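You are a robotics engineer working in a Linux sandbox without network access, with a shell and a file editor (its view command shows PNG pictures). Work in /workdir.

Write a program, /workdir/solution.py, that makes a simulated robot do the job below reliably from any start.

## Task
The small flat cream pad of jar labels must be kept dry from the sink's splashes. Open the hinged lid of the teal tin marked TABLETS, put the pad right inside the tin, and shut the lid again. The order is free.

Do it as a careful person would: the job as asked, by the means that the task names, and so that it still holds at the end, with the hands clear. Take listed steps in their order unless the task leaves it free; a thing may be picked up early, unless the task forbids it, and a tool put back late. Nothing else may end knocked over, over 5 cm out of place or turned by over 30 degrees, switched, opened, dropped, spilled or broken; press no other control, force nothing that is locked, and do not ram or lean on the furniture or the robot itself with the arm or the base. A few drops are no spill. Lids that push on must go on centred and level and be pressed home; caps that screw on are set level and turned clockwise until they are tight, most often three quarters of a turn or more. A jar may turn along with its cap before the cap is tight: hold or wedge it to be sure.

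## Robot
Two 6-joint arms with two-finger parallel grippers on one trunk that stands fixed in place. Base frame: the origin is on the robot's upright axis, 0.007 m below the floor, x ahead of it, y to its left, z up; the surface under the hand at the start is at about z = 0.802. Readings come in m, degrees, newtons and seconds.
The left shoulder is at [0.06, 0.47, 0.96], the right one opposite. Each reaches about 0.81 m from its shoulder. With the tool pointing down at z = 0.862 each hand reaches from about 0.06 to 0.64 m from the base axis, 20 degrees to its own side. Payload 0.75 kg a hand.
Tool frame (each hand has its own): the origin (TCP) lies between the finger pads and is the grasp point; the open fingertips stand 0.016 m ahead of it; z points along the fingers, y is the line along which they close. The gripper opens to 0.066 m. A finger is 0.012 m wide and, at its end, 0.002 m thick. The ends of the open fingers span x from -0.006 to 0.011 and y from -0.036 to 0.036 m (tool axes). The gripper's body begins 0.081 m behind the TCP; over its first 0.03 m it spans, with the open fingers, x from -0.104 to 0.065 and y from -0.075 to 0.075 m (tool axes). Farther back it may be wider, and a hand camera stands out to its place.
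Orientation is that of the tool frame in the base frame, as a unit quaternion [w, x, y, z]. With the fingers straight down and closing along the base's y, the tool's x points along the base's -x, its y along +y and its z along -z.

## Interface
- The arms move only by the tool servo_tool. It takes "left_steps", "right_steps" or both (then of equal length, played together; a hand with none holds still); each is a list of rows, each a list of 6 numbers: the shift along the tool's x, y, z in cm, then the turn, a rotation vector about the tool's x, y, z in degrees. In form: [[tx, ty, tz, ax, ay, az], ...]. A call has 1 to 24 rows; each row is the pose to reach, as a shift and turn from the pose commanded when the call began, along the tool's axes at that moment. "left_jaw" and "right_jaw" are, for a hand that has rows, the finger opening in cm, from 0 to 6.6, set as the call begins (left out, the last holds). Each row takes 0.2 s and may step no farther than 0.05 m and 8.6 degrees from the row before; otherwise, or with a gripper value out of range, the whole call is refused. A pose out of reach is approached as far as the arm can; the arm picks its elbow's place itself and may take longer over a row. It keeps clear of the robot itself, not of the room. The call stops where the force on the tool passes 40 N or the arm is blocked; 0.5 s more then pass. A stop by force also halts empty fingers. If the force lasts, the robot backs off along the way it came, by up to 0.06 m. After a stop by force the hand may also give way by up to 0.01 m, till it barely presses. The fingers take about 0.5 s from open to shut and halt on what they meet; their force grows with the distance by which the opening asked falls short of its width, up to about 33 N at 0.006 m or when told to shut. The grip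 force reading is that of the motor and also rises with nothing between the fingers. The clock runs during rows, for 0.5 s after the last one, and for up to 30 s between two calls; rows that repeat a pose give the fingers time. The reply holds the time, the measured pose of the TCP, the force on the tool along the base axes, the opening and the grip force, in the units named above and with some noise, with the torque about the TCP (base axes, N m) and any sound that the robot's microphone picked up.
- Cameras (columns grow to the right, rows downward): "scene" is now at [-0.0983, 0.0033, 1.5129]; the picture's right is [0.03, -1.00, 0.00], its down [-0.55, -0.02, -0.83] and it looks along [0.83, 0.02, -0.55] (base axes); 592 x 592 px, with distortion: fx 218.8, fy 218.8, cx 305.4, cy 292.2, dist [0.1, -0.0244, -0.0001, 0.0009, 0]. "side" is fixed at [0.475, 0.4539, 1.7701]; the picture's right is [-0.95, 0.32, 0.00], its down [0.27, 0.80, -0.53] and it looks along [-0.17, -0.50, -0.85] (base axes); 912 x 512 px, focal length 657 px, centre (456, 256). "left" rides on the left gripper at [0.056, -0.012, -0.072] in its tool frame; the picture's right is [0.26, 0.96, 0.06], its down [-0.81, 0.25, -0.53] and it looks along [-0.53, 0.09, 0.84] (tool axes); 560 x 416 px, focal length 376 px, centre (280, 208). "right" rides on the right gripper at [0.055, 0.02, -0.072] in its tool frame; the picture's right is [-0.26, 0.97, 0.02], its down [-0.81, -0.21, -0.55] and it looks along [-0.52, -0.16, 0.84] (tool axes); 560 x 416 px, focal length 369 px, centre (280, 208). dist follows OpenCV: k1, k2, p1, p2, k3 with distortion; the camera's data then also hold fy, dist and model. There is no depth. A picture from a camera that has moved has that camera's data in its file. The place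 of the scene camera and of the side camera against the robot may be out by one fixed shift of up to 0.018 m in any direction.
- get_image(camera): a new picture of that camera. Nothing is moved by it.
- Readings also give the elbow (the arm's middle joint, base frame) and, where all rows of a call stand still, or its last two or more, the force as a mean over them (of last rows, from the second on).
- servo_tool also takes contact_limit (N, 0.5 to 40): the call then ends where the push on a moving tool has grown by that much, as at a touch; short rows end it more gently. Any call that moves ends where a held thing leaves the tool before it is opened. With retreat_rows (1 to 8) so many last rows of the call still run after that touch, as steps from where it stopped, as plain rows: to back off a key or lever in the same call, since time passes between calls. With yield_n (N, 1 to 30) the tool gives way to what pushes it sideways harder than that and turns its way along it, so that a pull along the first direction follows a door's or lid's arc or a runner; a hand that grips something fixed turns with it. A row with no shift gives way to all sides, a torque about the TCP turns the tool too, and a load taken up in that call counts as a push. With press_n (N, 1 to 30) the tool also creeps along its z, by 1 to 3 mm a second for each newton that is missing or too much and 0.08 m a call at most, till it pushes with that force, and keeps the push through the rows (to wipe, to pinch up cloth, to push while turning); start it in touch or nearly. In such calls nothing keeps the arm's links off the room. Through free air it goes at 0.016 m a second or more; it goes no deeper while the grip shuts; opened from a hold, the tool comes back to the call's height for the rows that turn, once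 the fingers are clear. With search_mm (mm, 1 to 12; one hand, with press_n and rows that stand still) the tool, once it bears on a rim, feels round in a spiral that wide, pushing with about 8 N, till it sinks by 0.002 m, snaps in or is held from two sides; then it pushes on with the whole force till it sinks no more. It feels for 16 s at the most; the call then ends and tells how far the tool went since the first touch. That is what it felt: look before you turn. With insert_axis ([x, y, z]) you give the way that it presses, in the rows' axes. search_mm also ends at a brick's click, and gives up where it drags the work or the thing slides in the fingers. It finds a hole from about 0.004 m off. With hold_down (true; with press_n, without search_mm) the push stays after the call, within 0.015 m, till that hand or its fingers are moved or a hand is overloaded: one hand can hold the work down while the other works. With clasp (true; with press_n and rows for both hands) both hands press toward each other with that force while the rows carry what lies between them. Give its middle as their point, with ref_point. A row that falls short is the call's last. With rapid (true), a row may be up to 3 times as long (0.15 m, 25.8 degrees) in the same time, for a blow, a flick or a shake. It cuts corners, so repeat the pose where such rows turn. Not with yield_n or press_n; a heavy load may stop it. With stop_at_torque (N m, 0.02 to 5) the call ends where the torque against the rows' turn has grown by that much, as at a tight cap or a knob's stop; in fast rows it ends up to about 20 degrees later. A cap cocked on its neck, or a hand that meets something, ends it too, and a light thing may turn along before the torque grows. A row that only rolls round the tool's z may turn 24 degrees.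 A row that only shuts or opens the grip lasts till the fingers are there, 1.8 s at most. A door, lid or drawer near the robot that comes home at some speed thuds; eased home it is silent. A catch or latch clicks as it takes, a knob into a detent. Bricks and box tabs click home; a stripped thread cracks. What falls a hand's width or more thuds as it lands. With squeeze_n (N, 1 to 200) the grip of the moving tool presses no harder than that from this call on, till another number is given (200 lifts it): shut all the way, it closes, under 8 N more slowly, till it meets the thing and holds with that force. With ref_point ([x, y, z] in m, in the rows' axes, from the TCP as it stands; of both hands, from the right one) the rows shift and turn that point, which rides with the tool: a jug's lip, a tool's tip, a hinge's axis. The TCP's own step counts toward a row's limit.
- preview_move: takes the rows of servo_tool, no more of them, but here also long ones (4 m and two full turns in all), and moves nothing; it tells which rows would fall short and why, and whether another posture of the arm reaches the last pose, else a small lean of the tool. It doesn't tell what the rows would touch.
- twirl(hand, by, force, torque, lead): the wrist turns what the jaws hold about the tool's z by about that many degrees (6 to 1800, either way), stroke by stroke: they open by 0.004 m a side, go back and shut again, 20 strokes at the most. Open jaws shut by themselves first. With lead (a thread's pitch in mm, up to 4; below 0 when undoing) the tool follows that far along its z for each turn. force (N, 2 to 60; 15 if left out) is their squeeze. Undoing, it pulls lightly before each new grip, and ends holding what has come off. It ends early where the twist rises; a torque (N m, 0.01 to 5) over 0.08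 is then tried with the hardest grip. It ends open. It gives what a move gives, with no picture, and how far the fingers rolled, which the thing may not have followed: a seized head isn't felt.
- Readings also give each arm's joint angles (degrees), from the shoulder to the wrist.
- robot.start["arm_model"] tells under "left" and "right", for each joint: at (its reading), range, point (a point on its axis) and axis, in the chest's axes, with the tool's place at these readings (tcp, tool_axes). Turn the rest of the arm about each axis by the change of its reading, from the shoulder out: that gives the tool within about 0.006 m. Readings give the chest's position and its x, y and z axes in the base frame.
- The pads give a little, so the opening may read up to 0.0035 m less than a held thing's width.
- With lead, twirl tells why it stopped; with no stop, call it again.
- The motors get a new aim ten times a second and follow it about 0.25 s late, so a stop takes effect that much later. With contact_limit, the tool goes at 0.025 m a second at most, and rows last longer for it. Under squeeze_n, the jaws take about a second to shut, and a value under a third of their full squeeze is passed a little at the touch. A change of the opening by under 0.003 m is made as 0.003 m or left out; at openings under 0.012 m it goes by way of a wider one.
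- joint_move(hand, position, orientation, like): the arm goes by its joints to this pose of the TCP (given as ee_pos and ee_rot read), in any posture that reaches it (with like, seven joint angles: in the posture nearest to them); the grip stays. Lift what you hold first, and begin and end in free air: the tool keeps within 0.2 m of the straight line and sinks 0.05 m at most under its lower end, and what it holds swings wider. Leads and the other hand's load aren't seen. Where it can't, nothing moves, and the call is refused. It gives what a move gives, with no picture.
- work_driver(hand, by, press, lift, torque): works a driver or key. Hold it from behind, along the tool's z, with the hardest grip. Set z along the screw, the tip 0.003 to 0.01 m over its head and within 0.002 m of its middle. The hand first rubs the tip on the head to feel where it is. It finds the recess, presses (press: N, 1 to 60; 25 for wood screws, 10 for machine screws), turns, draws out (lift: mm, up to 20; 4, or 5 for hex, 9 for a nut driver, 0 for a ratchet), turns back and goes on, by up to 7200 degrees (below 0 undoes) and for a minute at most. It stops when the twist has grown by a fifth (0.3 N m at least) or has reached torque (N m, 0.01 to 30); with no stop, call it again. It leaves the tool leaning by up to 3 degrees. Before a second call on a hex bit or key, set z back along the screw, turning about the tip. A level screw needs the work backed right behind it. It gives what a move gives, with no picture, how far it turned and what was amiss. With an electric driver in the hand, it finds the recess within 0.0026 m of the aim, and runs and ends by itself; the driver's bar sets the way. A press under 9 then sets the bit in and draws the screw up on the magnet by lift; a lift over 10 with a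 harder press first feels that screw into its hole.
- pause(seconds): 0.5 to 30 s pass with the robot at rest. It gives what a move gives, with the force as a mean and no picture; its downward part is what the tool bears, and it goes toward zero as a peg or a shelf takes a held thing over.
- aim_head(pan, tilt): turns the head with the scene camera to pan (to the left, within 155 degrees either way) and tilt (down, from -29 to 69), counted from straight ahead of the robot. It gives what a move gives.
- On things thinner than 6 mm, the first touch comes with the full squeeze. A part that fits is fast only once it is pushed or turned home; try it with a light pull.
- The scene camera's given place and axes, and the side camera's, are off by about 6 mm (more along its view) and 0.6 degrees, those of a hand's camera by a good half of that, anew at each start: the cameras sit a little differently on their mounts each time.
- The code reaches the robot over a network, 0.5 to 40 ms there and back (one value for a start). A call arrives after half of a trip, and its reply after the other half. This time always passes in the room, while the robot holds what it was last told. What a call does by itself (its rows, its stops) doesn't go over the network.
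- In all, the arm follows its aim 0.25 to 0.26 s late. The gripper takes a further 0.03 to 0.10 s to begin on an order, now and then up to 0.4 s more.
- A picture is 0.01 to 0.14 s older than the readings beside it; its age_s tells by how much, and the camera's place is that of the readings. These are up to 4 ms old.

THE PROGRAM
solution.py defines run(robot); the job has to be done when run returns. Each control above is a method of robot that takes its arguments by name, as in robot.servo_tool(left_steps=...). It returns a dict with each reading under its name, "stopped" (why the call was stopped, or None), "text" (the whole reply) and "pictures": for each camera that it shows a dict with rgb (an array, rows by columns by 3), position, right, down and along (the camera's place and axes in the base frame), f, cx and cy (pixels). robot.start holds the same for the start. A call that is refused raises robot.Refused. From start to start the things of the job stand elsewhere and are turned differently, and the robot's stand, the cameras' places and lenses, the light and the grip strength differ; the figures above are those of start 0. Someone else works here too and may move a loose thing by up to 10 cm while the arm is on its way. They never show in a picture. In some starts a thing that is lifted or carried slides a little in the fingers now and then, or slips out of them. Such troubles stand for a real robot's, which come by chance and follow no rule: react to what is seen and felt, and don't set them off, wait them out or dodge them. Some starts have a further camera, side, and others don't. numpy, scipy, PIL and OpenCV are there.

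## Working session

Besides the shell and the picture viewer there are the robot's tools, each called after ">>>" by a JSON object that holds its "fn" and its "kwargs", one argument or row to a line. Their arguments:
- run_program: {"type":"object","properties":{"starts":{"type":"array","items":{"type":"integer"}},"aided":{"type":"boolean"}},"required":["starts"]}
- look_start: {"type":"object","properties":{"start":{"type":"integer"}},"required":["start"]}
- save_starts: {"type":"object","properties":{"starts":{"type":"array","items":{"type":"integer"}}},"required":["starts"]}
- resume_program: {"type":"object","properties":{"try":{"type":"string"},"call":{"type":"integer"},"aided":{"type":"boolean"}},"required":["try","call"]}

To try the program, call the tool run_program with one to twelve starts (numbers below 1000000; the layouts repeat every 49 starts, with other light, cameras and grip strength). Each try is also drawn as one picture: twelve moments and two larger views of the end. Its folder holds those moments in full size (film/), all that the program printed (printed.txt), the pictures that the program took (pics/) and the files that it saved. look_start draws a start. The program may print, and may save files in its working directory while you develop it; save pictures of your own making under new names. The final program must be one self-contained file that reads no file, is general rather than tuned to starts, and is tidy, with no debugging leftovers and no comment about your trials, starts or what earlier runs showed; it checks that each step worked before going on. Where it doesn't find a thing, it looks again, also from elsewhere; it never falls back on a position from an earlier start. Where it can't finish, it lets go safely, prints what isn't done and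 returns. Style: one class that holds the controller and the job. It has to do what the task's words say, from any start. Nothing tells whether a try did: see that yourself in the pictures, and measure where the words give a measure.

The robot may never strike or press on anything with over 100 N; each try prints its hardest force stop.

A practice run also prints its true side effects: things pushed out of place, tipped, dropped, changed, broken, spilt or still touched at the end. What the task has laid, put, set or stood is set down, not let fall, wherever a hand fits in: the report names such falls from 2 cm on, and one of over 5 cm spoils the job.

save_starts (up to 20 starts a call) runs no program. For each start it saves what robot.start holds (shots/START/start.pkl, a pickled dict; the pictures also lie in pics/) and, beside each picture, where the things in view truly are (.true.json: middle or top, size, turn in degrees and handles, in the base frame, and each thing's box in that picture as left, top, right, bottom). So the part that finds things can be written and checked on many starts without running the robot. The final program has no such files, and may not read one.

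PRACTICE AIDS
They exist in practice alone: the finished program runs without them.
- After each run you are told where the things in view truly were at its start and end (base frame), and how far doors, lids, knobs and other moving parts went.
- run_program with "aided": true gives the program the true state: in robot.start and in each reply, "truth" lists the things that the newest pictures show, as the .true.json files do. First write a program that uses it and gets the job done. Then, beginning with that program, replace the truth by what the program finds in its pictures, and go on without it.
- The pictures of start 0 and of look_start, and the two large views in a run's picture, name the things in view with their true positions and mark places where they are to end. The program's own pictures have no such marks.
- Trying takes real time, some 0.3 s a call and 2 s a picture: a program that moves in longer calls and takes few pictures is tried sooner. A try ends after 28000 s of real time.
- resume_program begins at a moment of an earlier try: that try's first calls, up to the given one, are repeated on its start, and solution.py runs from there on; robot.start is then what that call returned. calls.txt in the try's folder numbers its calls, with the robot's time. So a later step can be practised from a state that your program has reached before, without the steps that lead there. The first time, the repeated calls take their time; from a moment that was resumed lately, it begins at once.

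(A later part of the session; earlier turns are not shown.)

>>> {"fn": "run_program", "kwargs": {
  "starts": [1048,1049,1050,1051,1052,1053,1054,1055,1056,1057,1058,1059]
}}

```text
start 1048: the program ran to its end; ended at 191 s after 91 calls; force stops 0; side effects: none; picture: runs/082_start1048/film.png
truly, at the start (base frame, m): tablets tin lid middle [0.492, 0.019, 0.968], turned to 11.5 degrees (shut 0.0, open 100.0); pad of jar labels middle [0.4, 0.183, 0.906], turned -90.0 degrees; tablets tin middle [0.491, 0.019, 0.928], turned -109.0 degrees; left fryer dial middle [0.502, 0.281, 1.15], turned to 0.0 degrees (shut 0.0, open 240.0); right fryer dial middle [0.611, 0.144, 1.15], turned to 0.0 degrees (shut 0.0, open 240.0); dishwasher tablet middle [0.485, 0.071, 0.914], turned -14.0 degrees; dishwasher tablet middle [0.468, 0.027, 0.914], turned -15.0 degrees; dishwasher tablet middle [0.452, -0.016, 0.914], turned -18.0 degrees; left fryer drawer middle [0.535, 0.307, 0.98], slid to 0.0 (shut 0.0, open 0.2); dishwasher tablet middle [0.498, -0.035, 0.914], turned -20.0 degrees; right fryer drawer middle [0.644, 0.17, 0.98], slid to 0.0 (shut 0.0, open 0.2)
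truly, at the end (base frame, m): tablets tin lid middle [0.49, 0.02, 0.957], turned to -0.0 degrees (shut 0.0, open 100.0); pad of jar labels middle [0.497, 0.022, 0.925], turned 162.0 degrees; tablets tin middle [0.491, 0.02, 0.928], turned -109.0 degrees; left fryer dial middle [0.502, 0.281, 1.15], turned to 0.0 degrees (shut 0.0, open 240.0); left fryer drawer middle [0.535, 0.307, 0.98], slid to 0.0 (shut 0.0, open 0.2); air fryer middle [0.663, 0.296, 1.055], turned -52.0 degrees
truly, parts that move: tablets tin lid turns from 0 (shut) to 100 (open) degrees: 11.5 at the start, -0 to 99.6 on the way, -0 at the end; left fryer dial turns from 0 (shut) to 240 (open) degrees: 0 at the start, 0 to 0 on the way, 0 at the end; right fryer dial turns from 0 (shut) to 240 (open) degrees: 0 at the start, 0 to 0 on the way, 0 at the end; left fryer drawer slides from 0 (shut) to 200 (open) mm: 0 at the start, 0 to 0 on the way, 0 at the end; right fryer drawer slides from 0 (shut) to 200 (open) mm: 0 at the start, 0 to 0 on the way, 0 at the end; dishwasher door turns from 0 (shut) to 88 (open) degrees: -0 at the start, -0 to -0 on the way, -0 at the end
Trouble: the pad isn't between the fingers.

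start 1049: the program ran to its end; ended at 456 s after 248 calls; force stops 0; side effects: none; picture: runs/082_start1049/film.png
truly, at the start (base frame, m): tablets tin lid middle [0.465, -0.045, 0.971], turned to -0.0 degrees (shut 0.0, open 100.0); pad of jar labels middle [0.55, 0.076, 0.92], turned -39.0 degrees; tablets tin middle [0.466, -0.044, 0.942], turned -23.0 degrees; right fryer dial middle [0.646, -0.028, 1.165], turned to 0.0 degrees (shut 0.0, open 240.0)
truly, at the end (base frame, m): tablets tin lid middle [0.467, -0.048, 0.971], turned to -0.0 degrees (shut 0.0, open 100.0); pad of jar labels middle [0.458, -0.042, 0.939], turned 67.0 degrees; tablets tin middle [0.467, -0.047, 0.942], turned -24.0 degrees
truly, parts that move: tablets tin lid turns from 0 (shut) to 100 (open) degrees: -0 at the start, -0 to 99.3 on the way, -0 at the end; right fryer dial turns from 0 (shut) to 240 (open) degrees: 0 at the start, 0 to 0 on the way, 0 at the end; left fryer dial turns from 0 (shut) to 240 (open) degrees: 0 at the start, 0 to 0 on the way, 0 at the end; left fryer drawer slides from 0 (shut) to 200 (open) mm: 0 at the start, 0 to 0 on the way, 0 at the end; right fryer drawer slides from 0 (shut) to 200 (open) mm: 0 at the start, 0 to 0 on the way, 0 at the end; dishwasher door turns from 0 (shut) to 88 (open) degrees: -0 at the start, -0 to -0 on the way, -0 at the end
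Trouble: the pad isn't where it was seen.

start 1050: the program ran to its end; ended at 236 s after 124 calls; force stops 0; side effects: none; picture: runs/082_start1050/film.png
truly, at the start (base frame, m): tablets tin lid middle [0.386, -0.005, 0.984], turned to 12.8 degrees (shut 0.0, open 100.0); pad of jar labels middle [0.459, 0.118, 0.92], turned 107.0 degrees; tablets tin middle [0.385, -0.004, 0.942], turned -137.0 degrees; left fryer dial middle [0.582, 0.188, 1.165], turned to 0.0 degrees (shut 0.0, open 240.0)
truly, at the end (base frame, m): tablets tin lid middle [0.384, -0.004, 0.971], turned to -0.0 degrees (shut 0.0, open 100.0); pad of jar labels middle [0.39, -0.002, 0.939], turned 133.0 degrees; tablets tin middle [0.385, -0.004, 0.942], turned -137.0 degrees; left fryer dial middle [0.582, 0.188, 1.165], turned to 0.0 degrees (shut 0.0, open 240.0)
truly, parts that move: tablets tin lid turns from 0 (shut) to 100 (open) degrees: 12.8 at the start, -0 to 98 on the way, -0 at the end; left fryer dial turns from 0 (shut) to 240 (open) degrees: 0 at the start, 0 to 0 on the way, 0 at the end; right fryer dial turns from 0 (shut) to 240 (open) degrees: 0 at the start, 0 to 0 on the way, 0 at the end; left fryer drawer slides from 0 (shut) to 200 (open) mm: 0 at the start, 0 to 0 on the way, 0 at the end; right fryer drawer slides from 0 (shut) to 200 (open) mm: 0 at the start, 0 to 0 on the way, 0 at the end; dishwasher door turns from 0 (shut) to 88 (open) degrees: -0 at the start, -0 to -0 on the way, -0 at the end
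Trouble: the pad isn't between the fingers.
Trouble: the pad isn't between the fingers.

start 1051: the program ran to its end; ended at 488 s after 234 calls; force stops 0; side effects: none; picture: runs/082_start1051/film.png
truly, at the start (base frame, m): tablets tin lid middle [0.43, 0.065, 0.97], turned to -0.0 degrees (shut 0.0, open 100.0); pad of jar labels middle [0.422, 0.223, 0.919], turned -79.0 degrees; tablets tin middle [0.43, 0.066, 0.941], turned 8.0 degrees; right fryer dial middle [0.569, 0.168, 1.163], turned to 0.0 degrees (shut 0.0, open 240.0); left fryer dial middle [0.553, 0.342, 1.163], turned to 0.0 degrees (shut 0.0, open 240.0); right fryer drawer middle [0.611, 0.172, 0.993], slid to 0.0 (shut 0.0, open 0.2); left fryer drawer middle [0.595, 0.346, 0.993], slid to 0.0 (shut 0.0, open 0.2); washing-up bowl middle [0.575, -0.585, 0.88], turned -85.0 degrees; air fryer middle [0.696, 0.267, 1.068], turned -85.0 degrees
truly, at the end (base frame, m): tablets tin lid middle [0.423, 0.067, 0.97], turned to -0.0 degrees (shut 0.0, open 100.0); pad of jar labels middle [0.418, 0.069, 0.938], turned 101.0 degrees; tablets tin middle [0.422, 0.068, 0.941], turned 10.0 degrees; left fryer dial middle [0.553, 0.342, 1.163], turned to 0.0 degrees (shut 0.0, open 240.0); left fryer drawer middle [0.595, 0.346, 0.993], slid to 0.0 (shut 0.0, open 0.2); right fryer dial middle [0.569, 0.168, 1.163], turned to 0.0 degrees (shut 0.0, open 240.0)
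truly, parts that move: tablets tin lid turns from 0 (shut) to 100 (open) degrees: -0 at the start, -0 to 95.8 on the way, -0 at the end; right fryer dial turns from 0 (shut) to 240 (open) degrees: 0 at the start, 0 to 0 on the way, 0 at the end; left fryer dial turns from 0 (shut) to 240 (open) degrees: 0 at the start, 0 to 0 on the way, 0 at the end; right fryer drawer slides from 0 (shut) to 200 (open) mm: 0 at the start, 0 to 0 on the way, 0 at the end; left fryer drawer slides from 0 (shut) to 200 (open) mm: 0 at the start, 0 to 0 on the way, 0 at the end; dishwasher door turns from 0 (shut) to 88 (open) degrees: -0 at the start, -0 to -0 on the way, -0 at the end
Trouble: the pad isn't where it was seen.
Trouble: the pad isn't where it was seen.

start 1052: the program ran to its end; ended at 205 s after 105 calls; force stops 0; side effects: none; picture: runs/082_start1052/film.png
truly, at the start (base frame, m): tablets tin lid middle [0.389, -0.004, 0.971], turned to 10.5 degrees (shut 0.0, open 100.0); pad of jar labels middle [0.385, 0.211, 0.91], turned -15.0 degrees; tablets tin middle [0.389, -0.003, 0.932], turned -177.0 degrees; dishwasher tablet middle [0.342, 0.02, 0.918], turned -86.0 degrees; dishwasher tablet middle [0.388, 0.021, 0.918], turned -83.0 degrees; right fryer dial middle [0.586, 0.044, 1.154], turned to 0.0 degrees (shut 0.0, open 240.0); left fryer dial middle [0.585, 0.219, 1.154], turned to 0.0 degrees (shut 0.0, open 240.0); right fryer drawer middle [0.628, 0.044, 0.984], slid to 0.0 (shut 0.0, open 0.2); left fryer drawer middle [0.628, 0.219, 0.984], slid to 0.0 (shut 0.0, open 0.2)
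truly, at the end (base frame, m): tablets tin lid middle [0.389, -0.003, 0.96], turned to -0.0 degrees (shut 0.0, open 100.0); pad of jar labels middle [0.381, -0.007, 0.929], turned 93.0 degrees; tablets tin middle [0.389, -0.004, 0.932], turned -177.0 degrees; left fryer dial middle [0.585, 0.219, 1.154], turned to 0.0 degrees (shut 0.0, open 240.0)
truly, parts that move: tablets tin lid turns from 0 (shut) to 100 (open) degrees: 10.5 at the start, -0 to 98.2 on the way, -0 at the end; right fryer dial turns from 0 (shut) to 240 (open) degrees: 0 at the start, 0 to 0 on the way, 0 at the end; left fryer dial turns from 0 (shut) to 240 (open) degrees: 0 at the start, 0 to 0 on the way, 0 at the end; right fryer drawer slides from 0 (shut) to 200 (open) mm: 0 at the start, 0 to 0 on the way, 0 at the end; left fryer drawer slides from 0 (shut) to 200 (open) mm: 0 at the start, 0 to 0 on the way, 0 at the end; dishwasher door turns from 0 (shut) to 88 (open) degrees: -0 at the start, -0 to -0 on the way, -0 at the end
Trouble: the pad isn't between the fingers.

start 1053: the program ran to its end; ended at 327 s after 168 calls; force stops 0; side effects: none; picture: runs/082_start1053/film.png
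truly, at the start (base frame, m): tablets tin lid middle [0.429, 0.061, 0.957], turned to -0.0 degrees (shut 0.0, open 100.0); pad of jar labels middle [0.323, 0.265, 0.907], turned 10.0 degrees; tablets tin middle [0.43, 0.061, 0.929], turned -117.0 degrees; right fryer dial middle [0.579, 0.148, 1.151], turned to 0.0 degrees (shut 0.0, open 240.0); left fryer dial middle [0.569, 0.322, 1.151], turned to 0.0 degrees (shut 0.0, open 240.0); right fryer drawer middle [0.621, 0.15, 0.98], slid to 0.0 (shut 0.0, open 0.2); left fryer drawer middle [0.611, 0.325, 0.98], slid to 0.0 (shut 0.0, open 0.2); washing-up bowl middle [0.549, -0.613, 0.868], turned -87.0 degrees; air fryer middle [0.709, 0.243, 1.056], turned -87.0 degrees
truly, at the end (base frame, m): tablets tin lid middle [0.424, 0.064, 0.957], turned to -0.0 degrees (shut 0.0, open 100.0); pad of jar labels middle [0.427, 0.066, 0.926], turned -27.0 degrees; tablets tin middle [0.425, 0.063, 0.929], turned -117.0 degrees; left fryer dial middle [0.569, 0.322, 1.151], turned to 0.0 degrees (shut 0.0, open 240.0); left fryer drawer middle [0.611, 0.325, 0.98], slid to 0.0 (shut 0.0, open 0.2); right fryer dial middle [0.579, 0.148, 1.151], turned to 0.0 degrees (shut 0.0, open 240.0)
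truly, parts that move: tablets tin lid turns from 0 (shut) to 100 (open) degrees: -0 at the start, -0 to 99.5 on the way, -0 at the end; right fryer dial turns from 0 (shut) to 240 (open) degrees: 0 at the start, 0 to 0 on the way, 0 at the end; left fryer dial turns from 0 (shut) to 240 (open) degrees: 0 at the start, 0 to 0 on the way, 0 at the end; right fryer drawer slides from 0 (shut) to 200 (open) mm: 0 at the start, 0 to 0 on the way, 0 at the end; left fryer drawer slides from 0 (shut) to 200 (open) mm: 0 at the start, 0 to 0 on the way, 0 at the end; tap spout turns from -40 (shut) to 40 (open) degrees: 35 at the start, 35 to 35 on the way, 35 at the end; hot tap turns from 0 (shut) to 80 (open) degrees: 0 at the start, 0 to 0 on the way, 0 at the end; dishwasher door turns from 0 (shut) to 88 (open) degrees: -0 at the start, -0 to -0 on the way, -0 at the end
Trouble: the pad isn't where it was seen.
Trouble: the pad isn't between the fingers.

start 1054: the program ran to its end; ended at 410 s after 232 calls; force stops 0; side effects: none; picture: runs/082_start1054/film.png
truly, at the start (base frame, m): tablets tin lid middle [0.396, 0.044, 0.958], turned to -0.0 degrees (shut 0.0, open 100.0); pad of jar labels middle [0.394, 0.271, 0.907], turned 159.0 degrees; tablets tin middle [0.396, 0.044, 0.929], turned -47.0 degrees; left fryer dial middle [0.583, 0.284, 1.152], turned to 0.0 degrees (shut 0.0, open 240.0); right fryer dial middle [0.593, 0.109, 1.152], turned to 0.0 degrees (shut 0.0, open 240.0); left fryer drawer middle [0.625, 0.286, 0.981], slid to 0.0 (shut 0.0, open 0.2); right fryer drawer middle [0.635, 0.112, 0.981], slid to 0.0 (shut 0.0, open 0.2); air fryer middle [0.723, 0.205, 1.057], turned -87.0 degrees
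truly, at the end (base frame, m): tablets tin lid middle [0.394, 0.044, 0.958], turned to -0.0 degrees (shut 0.0, open 100.0); pad of jar labels middle [0.394, 0.054, 0.926], turned -142.0 degrees; tablets tin middle [0.394, 0.045, 0.929], turned -52.0 degrees; left fryer dial middle [0.583, 0.284, 1.152], turned to 0.0 degrees (shut 0.0, open 240.0)
truly, parts that move: tablets tin lid turns from 0 (shut) to 100 (open) degrees: -0 at the start, -0 to 98.2 on the way, -0 at the end; left fryer dial turns from 0 (shut) to 240 (open) degrees: 0 at the start, 0 to 0 on the way, 0 at the end; right fryer dial turns from 0 (shut) to 240 (open) degrees: 0 at the start, 0 to 0 on the way, 0 at the end; left fryer drawer slides from 0 (shut) to 200 (open) mm: 0 at the start, 0 to 0 on the way, 0 at the end; right fryer drawer slides from 0 (shut) to 200 (open) mm: 0 at the start, 0 to 0 on the way, 0 at the end; dishwasher door turns from 0 (shut) to 88 (open) degrees: -0 at the start, -0 to -0 on the way, -0 at the end

start 1055: the program ran to its end; ended at 218 s after 115 calls; force stops 0; side effects: none; picture: runs/082_start1055/film.png
truly, at the start (base frame, m): tablets tin lid middle [0.383, 0.06, 0.958], turned to 0.0 degrees (shut 0.0, open 100.0); pad of jar labels middle [0.354, 0.299, 0.907], turned -131.0 degrees; tablets tin middle [0.384, 0.06, 0.929], turned -115.0 degrees; left fryer dial middle [0.556, 0.242, 1.151], turned to 0.0 degrees (shut 0.0, open 240.0); right fryer dial middle [0.556, 0.067, 1.151], turned to 0.0 degrees (shut 0.0, open 240.0); left fryer drawer middle [0.598, 0.242, 0.981], slid to 0.0 (shut 0.0, open 0.2); right fryer drawer middle [0.598, 0.067, 0.981], slid to 0.0 (shut 0.0, open 0.2); air fryer middle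 [0.691, 0.155, 1.056], turned -90.0 degrees; washing-up bowl middle [0.482, -0.691, 0.868], turned -90.0 degrees; tap spout middle [0.723, -0.548, 1.22], turned to 35.0 degrees (shut -40.0, open 40.0)
truly, at the end (base frame, m): tablets tin lid middle [0.379, 0.063, 0.958], turned to 0.0 degrees (shut 0.0, open 100.0); pad of jar labels middle [0.385, 0.071, 0.926], turned 154.0 degrees; tablets tin middle [0.379, 0.063, 0.929], turned -117.0 degrees; left fryer dial middle [0.556, 0.242, 1.151], turned to 0.0 degrees (shut 0.0, open 240.0); left fryer drawer middle [0.598, 0.242, 0.981], slid to 0.0 (shut 0.0, open 0.2)
truly, parts that move: tablets tin lid turns from 0 (shut) to 100 (open) degrees: 0 at the start, 0 to 97.4 on the way, 0 at the end; left fryer dial turns from 0 (shut) to 240 (open) degrees: 0 at the start, 0 to 0 on the way, 0 at the end; right fryer dial turns from 0 (shut) to 240 (open) degrees: 0 at the start, 0 to 0 on the way, 0 at the end; left fryer drawer slides from 0 (shut) to 200 (open) mm: 0 at the start, 0 to 0 on the way, 0 at the end; right fryer drawer slides from 0 (shut) to 200 (open) mm: 0 at the start, 0 to 0.1 on the way, 0.1 at the end; tap spout turns from -40 (shut) to 40 (open) degrees: 35 at the start, 35 to 35 on the way, 35 at the end; dishwasher door turns from 0 (shut) to 88 (open) degrees: -0 at the start, -0 to -0 on the way, -0 at the end

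start 1056: the program ran to its end; ended at 338 s after 165 calls; force stops 0; side effects: none; picture: runs/082_start1056/film.png
truly, at the start (base frame, m): tablets tin lid middle [0.529, -0.09, 0.972], turned to -0.0 degrees (shut 0.0, open 100.0); pad of jar labels middle [0.497, 0.12, 0.921], turned 154.0 degrees; tablets tin middle [0.528, -0.09, 0.943], turned 71.0 degrees
truly, at the end (base frame, m): tablets tin lid middle [0.505, -0.092, 0.972], turned to -0.0 degrees (shut 0.0, open 100.0); pad of jar labels middle [0.504, -0.081, 0.94], turned 47.0 degrees; tablets tin middle [0.504, -0.091, 0.943], turned 76.0 degrees
truly, parts that move: tablets tin lid turns from 0 (shut) to 100 (open) degrees: -0 at the start, -0 to 98.7 on the way, -0 at the end; right fryer dial turns from 0 (shut) to 240 (open) degrees: 0 at the start, 0 to 0 on the way, 0 at the end; right fryer drawer slides from 0 (shut) to 200 (open) mm: 0 at the start, 0 to 0 on the way, 0 at the end; left fryer dial turns from 0 (shut) to 240 (open) degrees: 0 at the start, 0 to 0 on the way, 0 at the end; left fryer drawer slides from 0 (shut) to 200 (open) mm: 0 at the start, 0 to 0 on the way, 0 at the end; hot tap turns from 0 (shut) to 80 (open) degrees: 0 at the start, 0 to 0 on the way, 0 at the end; dishwasher door turns from 0 (shut) to 88 (open) degrees: -0 at the start, -0 to -0 on the way, -0 at the end

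start 1057: the program ran to its end; ended at 421 s after 238 calls; force stops 0; side effects: none; picture: runs/082_start1057/film.png
truly, at the start (base frame, m): tablets tin lid middle [0.488, -0.032, 0.968], turned to -0.0 degrees (shut 0.0, open 100.0); pad of jar labels middle [0.476, 0.164, 0.917], turned 168.0 degrees; tablets tin middle [0.488, -0.033, 0.939], turned 161.0 degrees; right fryer dial middle [0.649, 0.02, 1.162], turned to 0.0 degrees (shut 0.0, open 240.0); left fryer dial middle [0.649, 0.195, 1.162], turned to 0.0 degrees (shut 0.0, open 240.0)
truly, at the end (base frame, m): tablets tin lid middle [0.481, -0.028, 0.968], turned to -0.0 degrees (shut 0.0, open 100.0); pad of jar labels middle [0.469, -0.028, 0.936], turned 134.0 degrees; tablets tin middle [0.481, -0.028, 0.939], turned 162.0 degrees
truly, parts that move: tablets tin lid turns from 0 (shut) to 100 (open) degrees: -0 at the start, -0 to 98.3 on the way, -0 at the end; right fryer dial turns from 0 (shut) to 240 (open) degrees: 0 at the start, 0 to 0 on the way, 0 at the end; left fryer dial turns from 0 (shut) to 240 (open) degrees: 0 at the start, 0 to 0 on the way, 0 at the end; right fryer drawer slides from 0 (shut) to 200 (open) mm: 0 at the start, 0 to 0 on the way, 0 at the end; left fryer drawer slides from 0 (shut) to 200 (open) mm: 0 at the start, 0 to 0 on the way, 0 at the end; dishwasher door turns from 0 (shut) to 88 (open) degrees: -0 at the start, -0 to -0 on the way, -0 at the end
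Trouble: the pad isn't where it was seen.

start 1058: the program ran to its end; ended at 468 s after 284 calls; force stops 0; side effects: none; picture: runs/082_start1058/film.png
truly, at the start (base frame, m): tablets tin lid middle [0.362, 0.066, 0.963], turned to -0.0 degrees (shut 0.0, open 100.0); pad of jar labels middle [0.439, 0.32, 0.912], turned -46.0 degrees; tablets tin middle [0.362, 0.067, 0.934], turned 7.0 degrees; left fryer dial middle [0.529, 0.305, 1.156], turned to 0.0 degrees (shut 0.0, open 240.0); right fryer dial middle [0.547, 0.131, 1.156], turned to 0.0 degrees (shut 0.0, open 240.0); left fryer drawer middle [0.571, 0.309, 0.986], slid to 0.0 (shut 0.0, open 0.2); right fryer drawer middle [0.589, 0.135, 0.986], slid to 0.0 (shut 0.0, open 0.2); air fryer middle [0.673, 0.232, 1.061], turned -84.0 degrees; washing-up bowl middle [0.551, -0.63, 0.873], turned -84.0 degrees
truly, at the end (base frame, m): tablets tin lid middle [0.361, 0.069, 0.963], turned to -0.0 degrees (shut 0.0, open 100.0); pad of jar labels middle [0.353, 0.069, 0.931], turned -85.0 degrees; tablets tin middle [0.361, 0.07, 0.934], turned 7.0 degrees; left fryer dial middle [0.529, 0.305, 1.156], turned to 0.0 degrees (shut 0.0, open 240.0); left fryer drawer middle [0.571, 0.309, 0.986], slid to 0.0 (shut 0.0, open 0.2); right fryer dial middle [0.547, 0.131, 1.156], turned to 0.0 degrees (shut 0.0, open 240.0)
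truly, parts that move: tablets tin lid turns from 0 (shut) to 100 (open) degrees: -0 at the start, -0 to 98 on the way, -0 at the end; left fryer dial turns from 0 (shut) to 240 (open) degrees: 0 at the start, 0 to 0 on the way, 0 at the end; right fryer dial turns from 0 (shut) to 240 (open) degrees: 0 at the start, 0 to 0 on the way, 0 at the end; left fryer drawer slides from 0 (shut) to 200 (open) mm: 0 at the start, 0 to 0 on the way, 0 at the end; right fryer drawer slides from 0 (shut) to 200 (open) mm: 0 at the start, 0 to 0 on the way, 0 at the end; dishwasher door turns from 0 (shut) to 88 (open) degrees: -0 at the start, -0 to -0 on the way, -0 at the end

start 1059: the program ran to its end; ended at 317 s after 149 calls; force stops 0; side effects: none; picture: runs/082_start1059/film.png
truly, at the start (base frame, m): tablets tin lid middle [0.372, -0.086, 0.974], turned to 8.2 degrees (shut 0.0, open 100.0); pad of jar labels middle [0.416, 0.078, 0.915], turned 52.0 degrees; tablets tin middle [0.372, -0.086, 0.937], turned 97.0 degrees; dishwasher tablet middle [0.343, -0.04, 0.923], turned -173.0 degrees; dishwasher tablet middle [0.392, -0.037, 0.923], turned -171.0 degrees; right fryer dial middle [0.563, -0.042, 1.16], turned to 0.0 degrees (shut 0.0, open 240.0); left fryer dial middle [0.549, 0.132, 1.16], turned to 0.0 degrees (shut 0.0, open 240.0); right fryer drawer middle [0.605, -0.039, 0.989], slid to 0.0 (shut 0.0, open 0.2)
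truly, at the end (base frame, m): tablets tin lid middle [0.371, -0.083, 0.966], turned to -0.0 degrees (shut 0.0, open 100.0); pad of jar labels middle [0.372, -0.099, 0.934], turned -173.0 degrees; tablets tin middle [0.371, -0.083, 0.937], turned 97.0 degrees; left fryer dial middle [0.549, 0.132, 1.16], turned to 0.0 degrees (shut 0.0, open 240.0)
truly, parts that move: tablets tin lid turns from 0 (shut) to 100 (open) degrees: 8.2 at the start, -0 to 97.8 on the way, -0 at the end; right fryer dial turns from 0 (shut) to 240 (open) degrees: 0 at the start, 0 to 0 on the way, 0 at the end; left fryer dial turns from 0 (shut) to 240 (open) degrees: 0 at the start, 0 to 0 on the way, 0 at the end; right fryer drawer slides from 0 (shut) to 200 (open) mm: 0 at the start, 0 to 0 on the way, 0 at the end; left fryer drawer slides from 0 (shut) to 200 (open) mm: 0 at the start, 0 to 0 on the way, 0 at the end; dishwasher door turns from 0 (shut) to 88 (open) degrees: -0 at the start, -0 to -0 on the way, -0 at the end
Trouble: the pad isn't where it was seen.
```

```bash
cd /workdir && md5sum solution.py runs/082_start1059/solution.py runs/081_start1036/solution.py; grep -nE "DEV|probe|note\(|truth|open\(|pickle|imwrite" solution.py; python3 -m pyflakes solution.py 2>&1 | head -3; tail -4 solution.py
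```

```text
516d941d5ab6e302947486686715d45c  solution.py
516d941d5ab6e302947486686715d45c  runs/082_start1059/solution.py
516d941d5ab6e302947486686715d45c  runs/081_start1036/solution.py
python3.13: No module named pyflakes


def run(robot):
    LabelsIntoTin(robot).work()
```

View /workdir/runs/082_start1053/film.png

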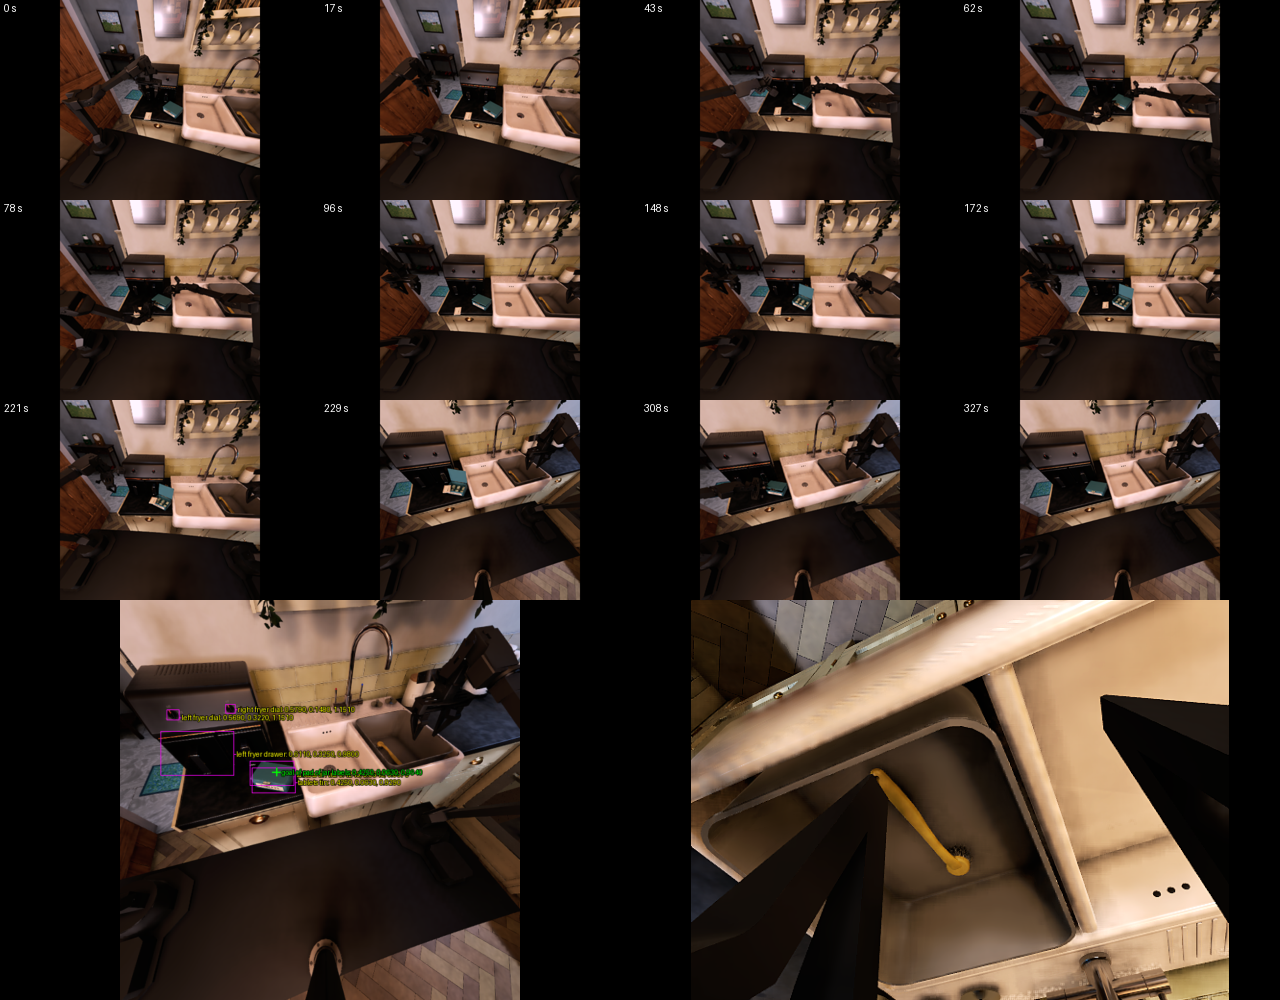

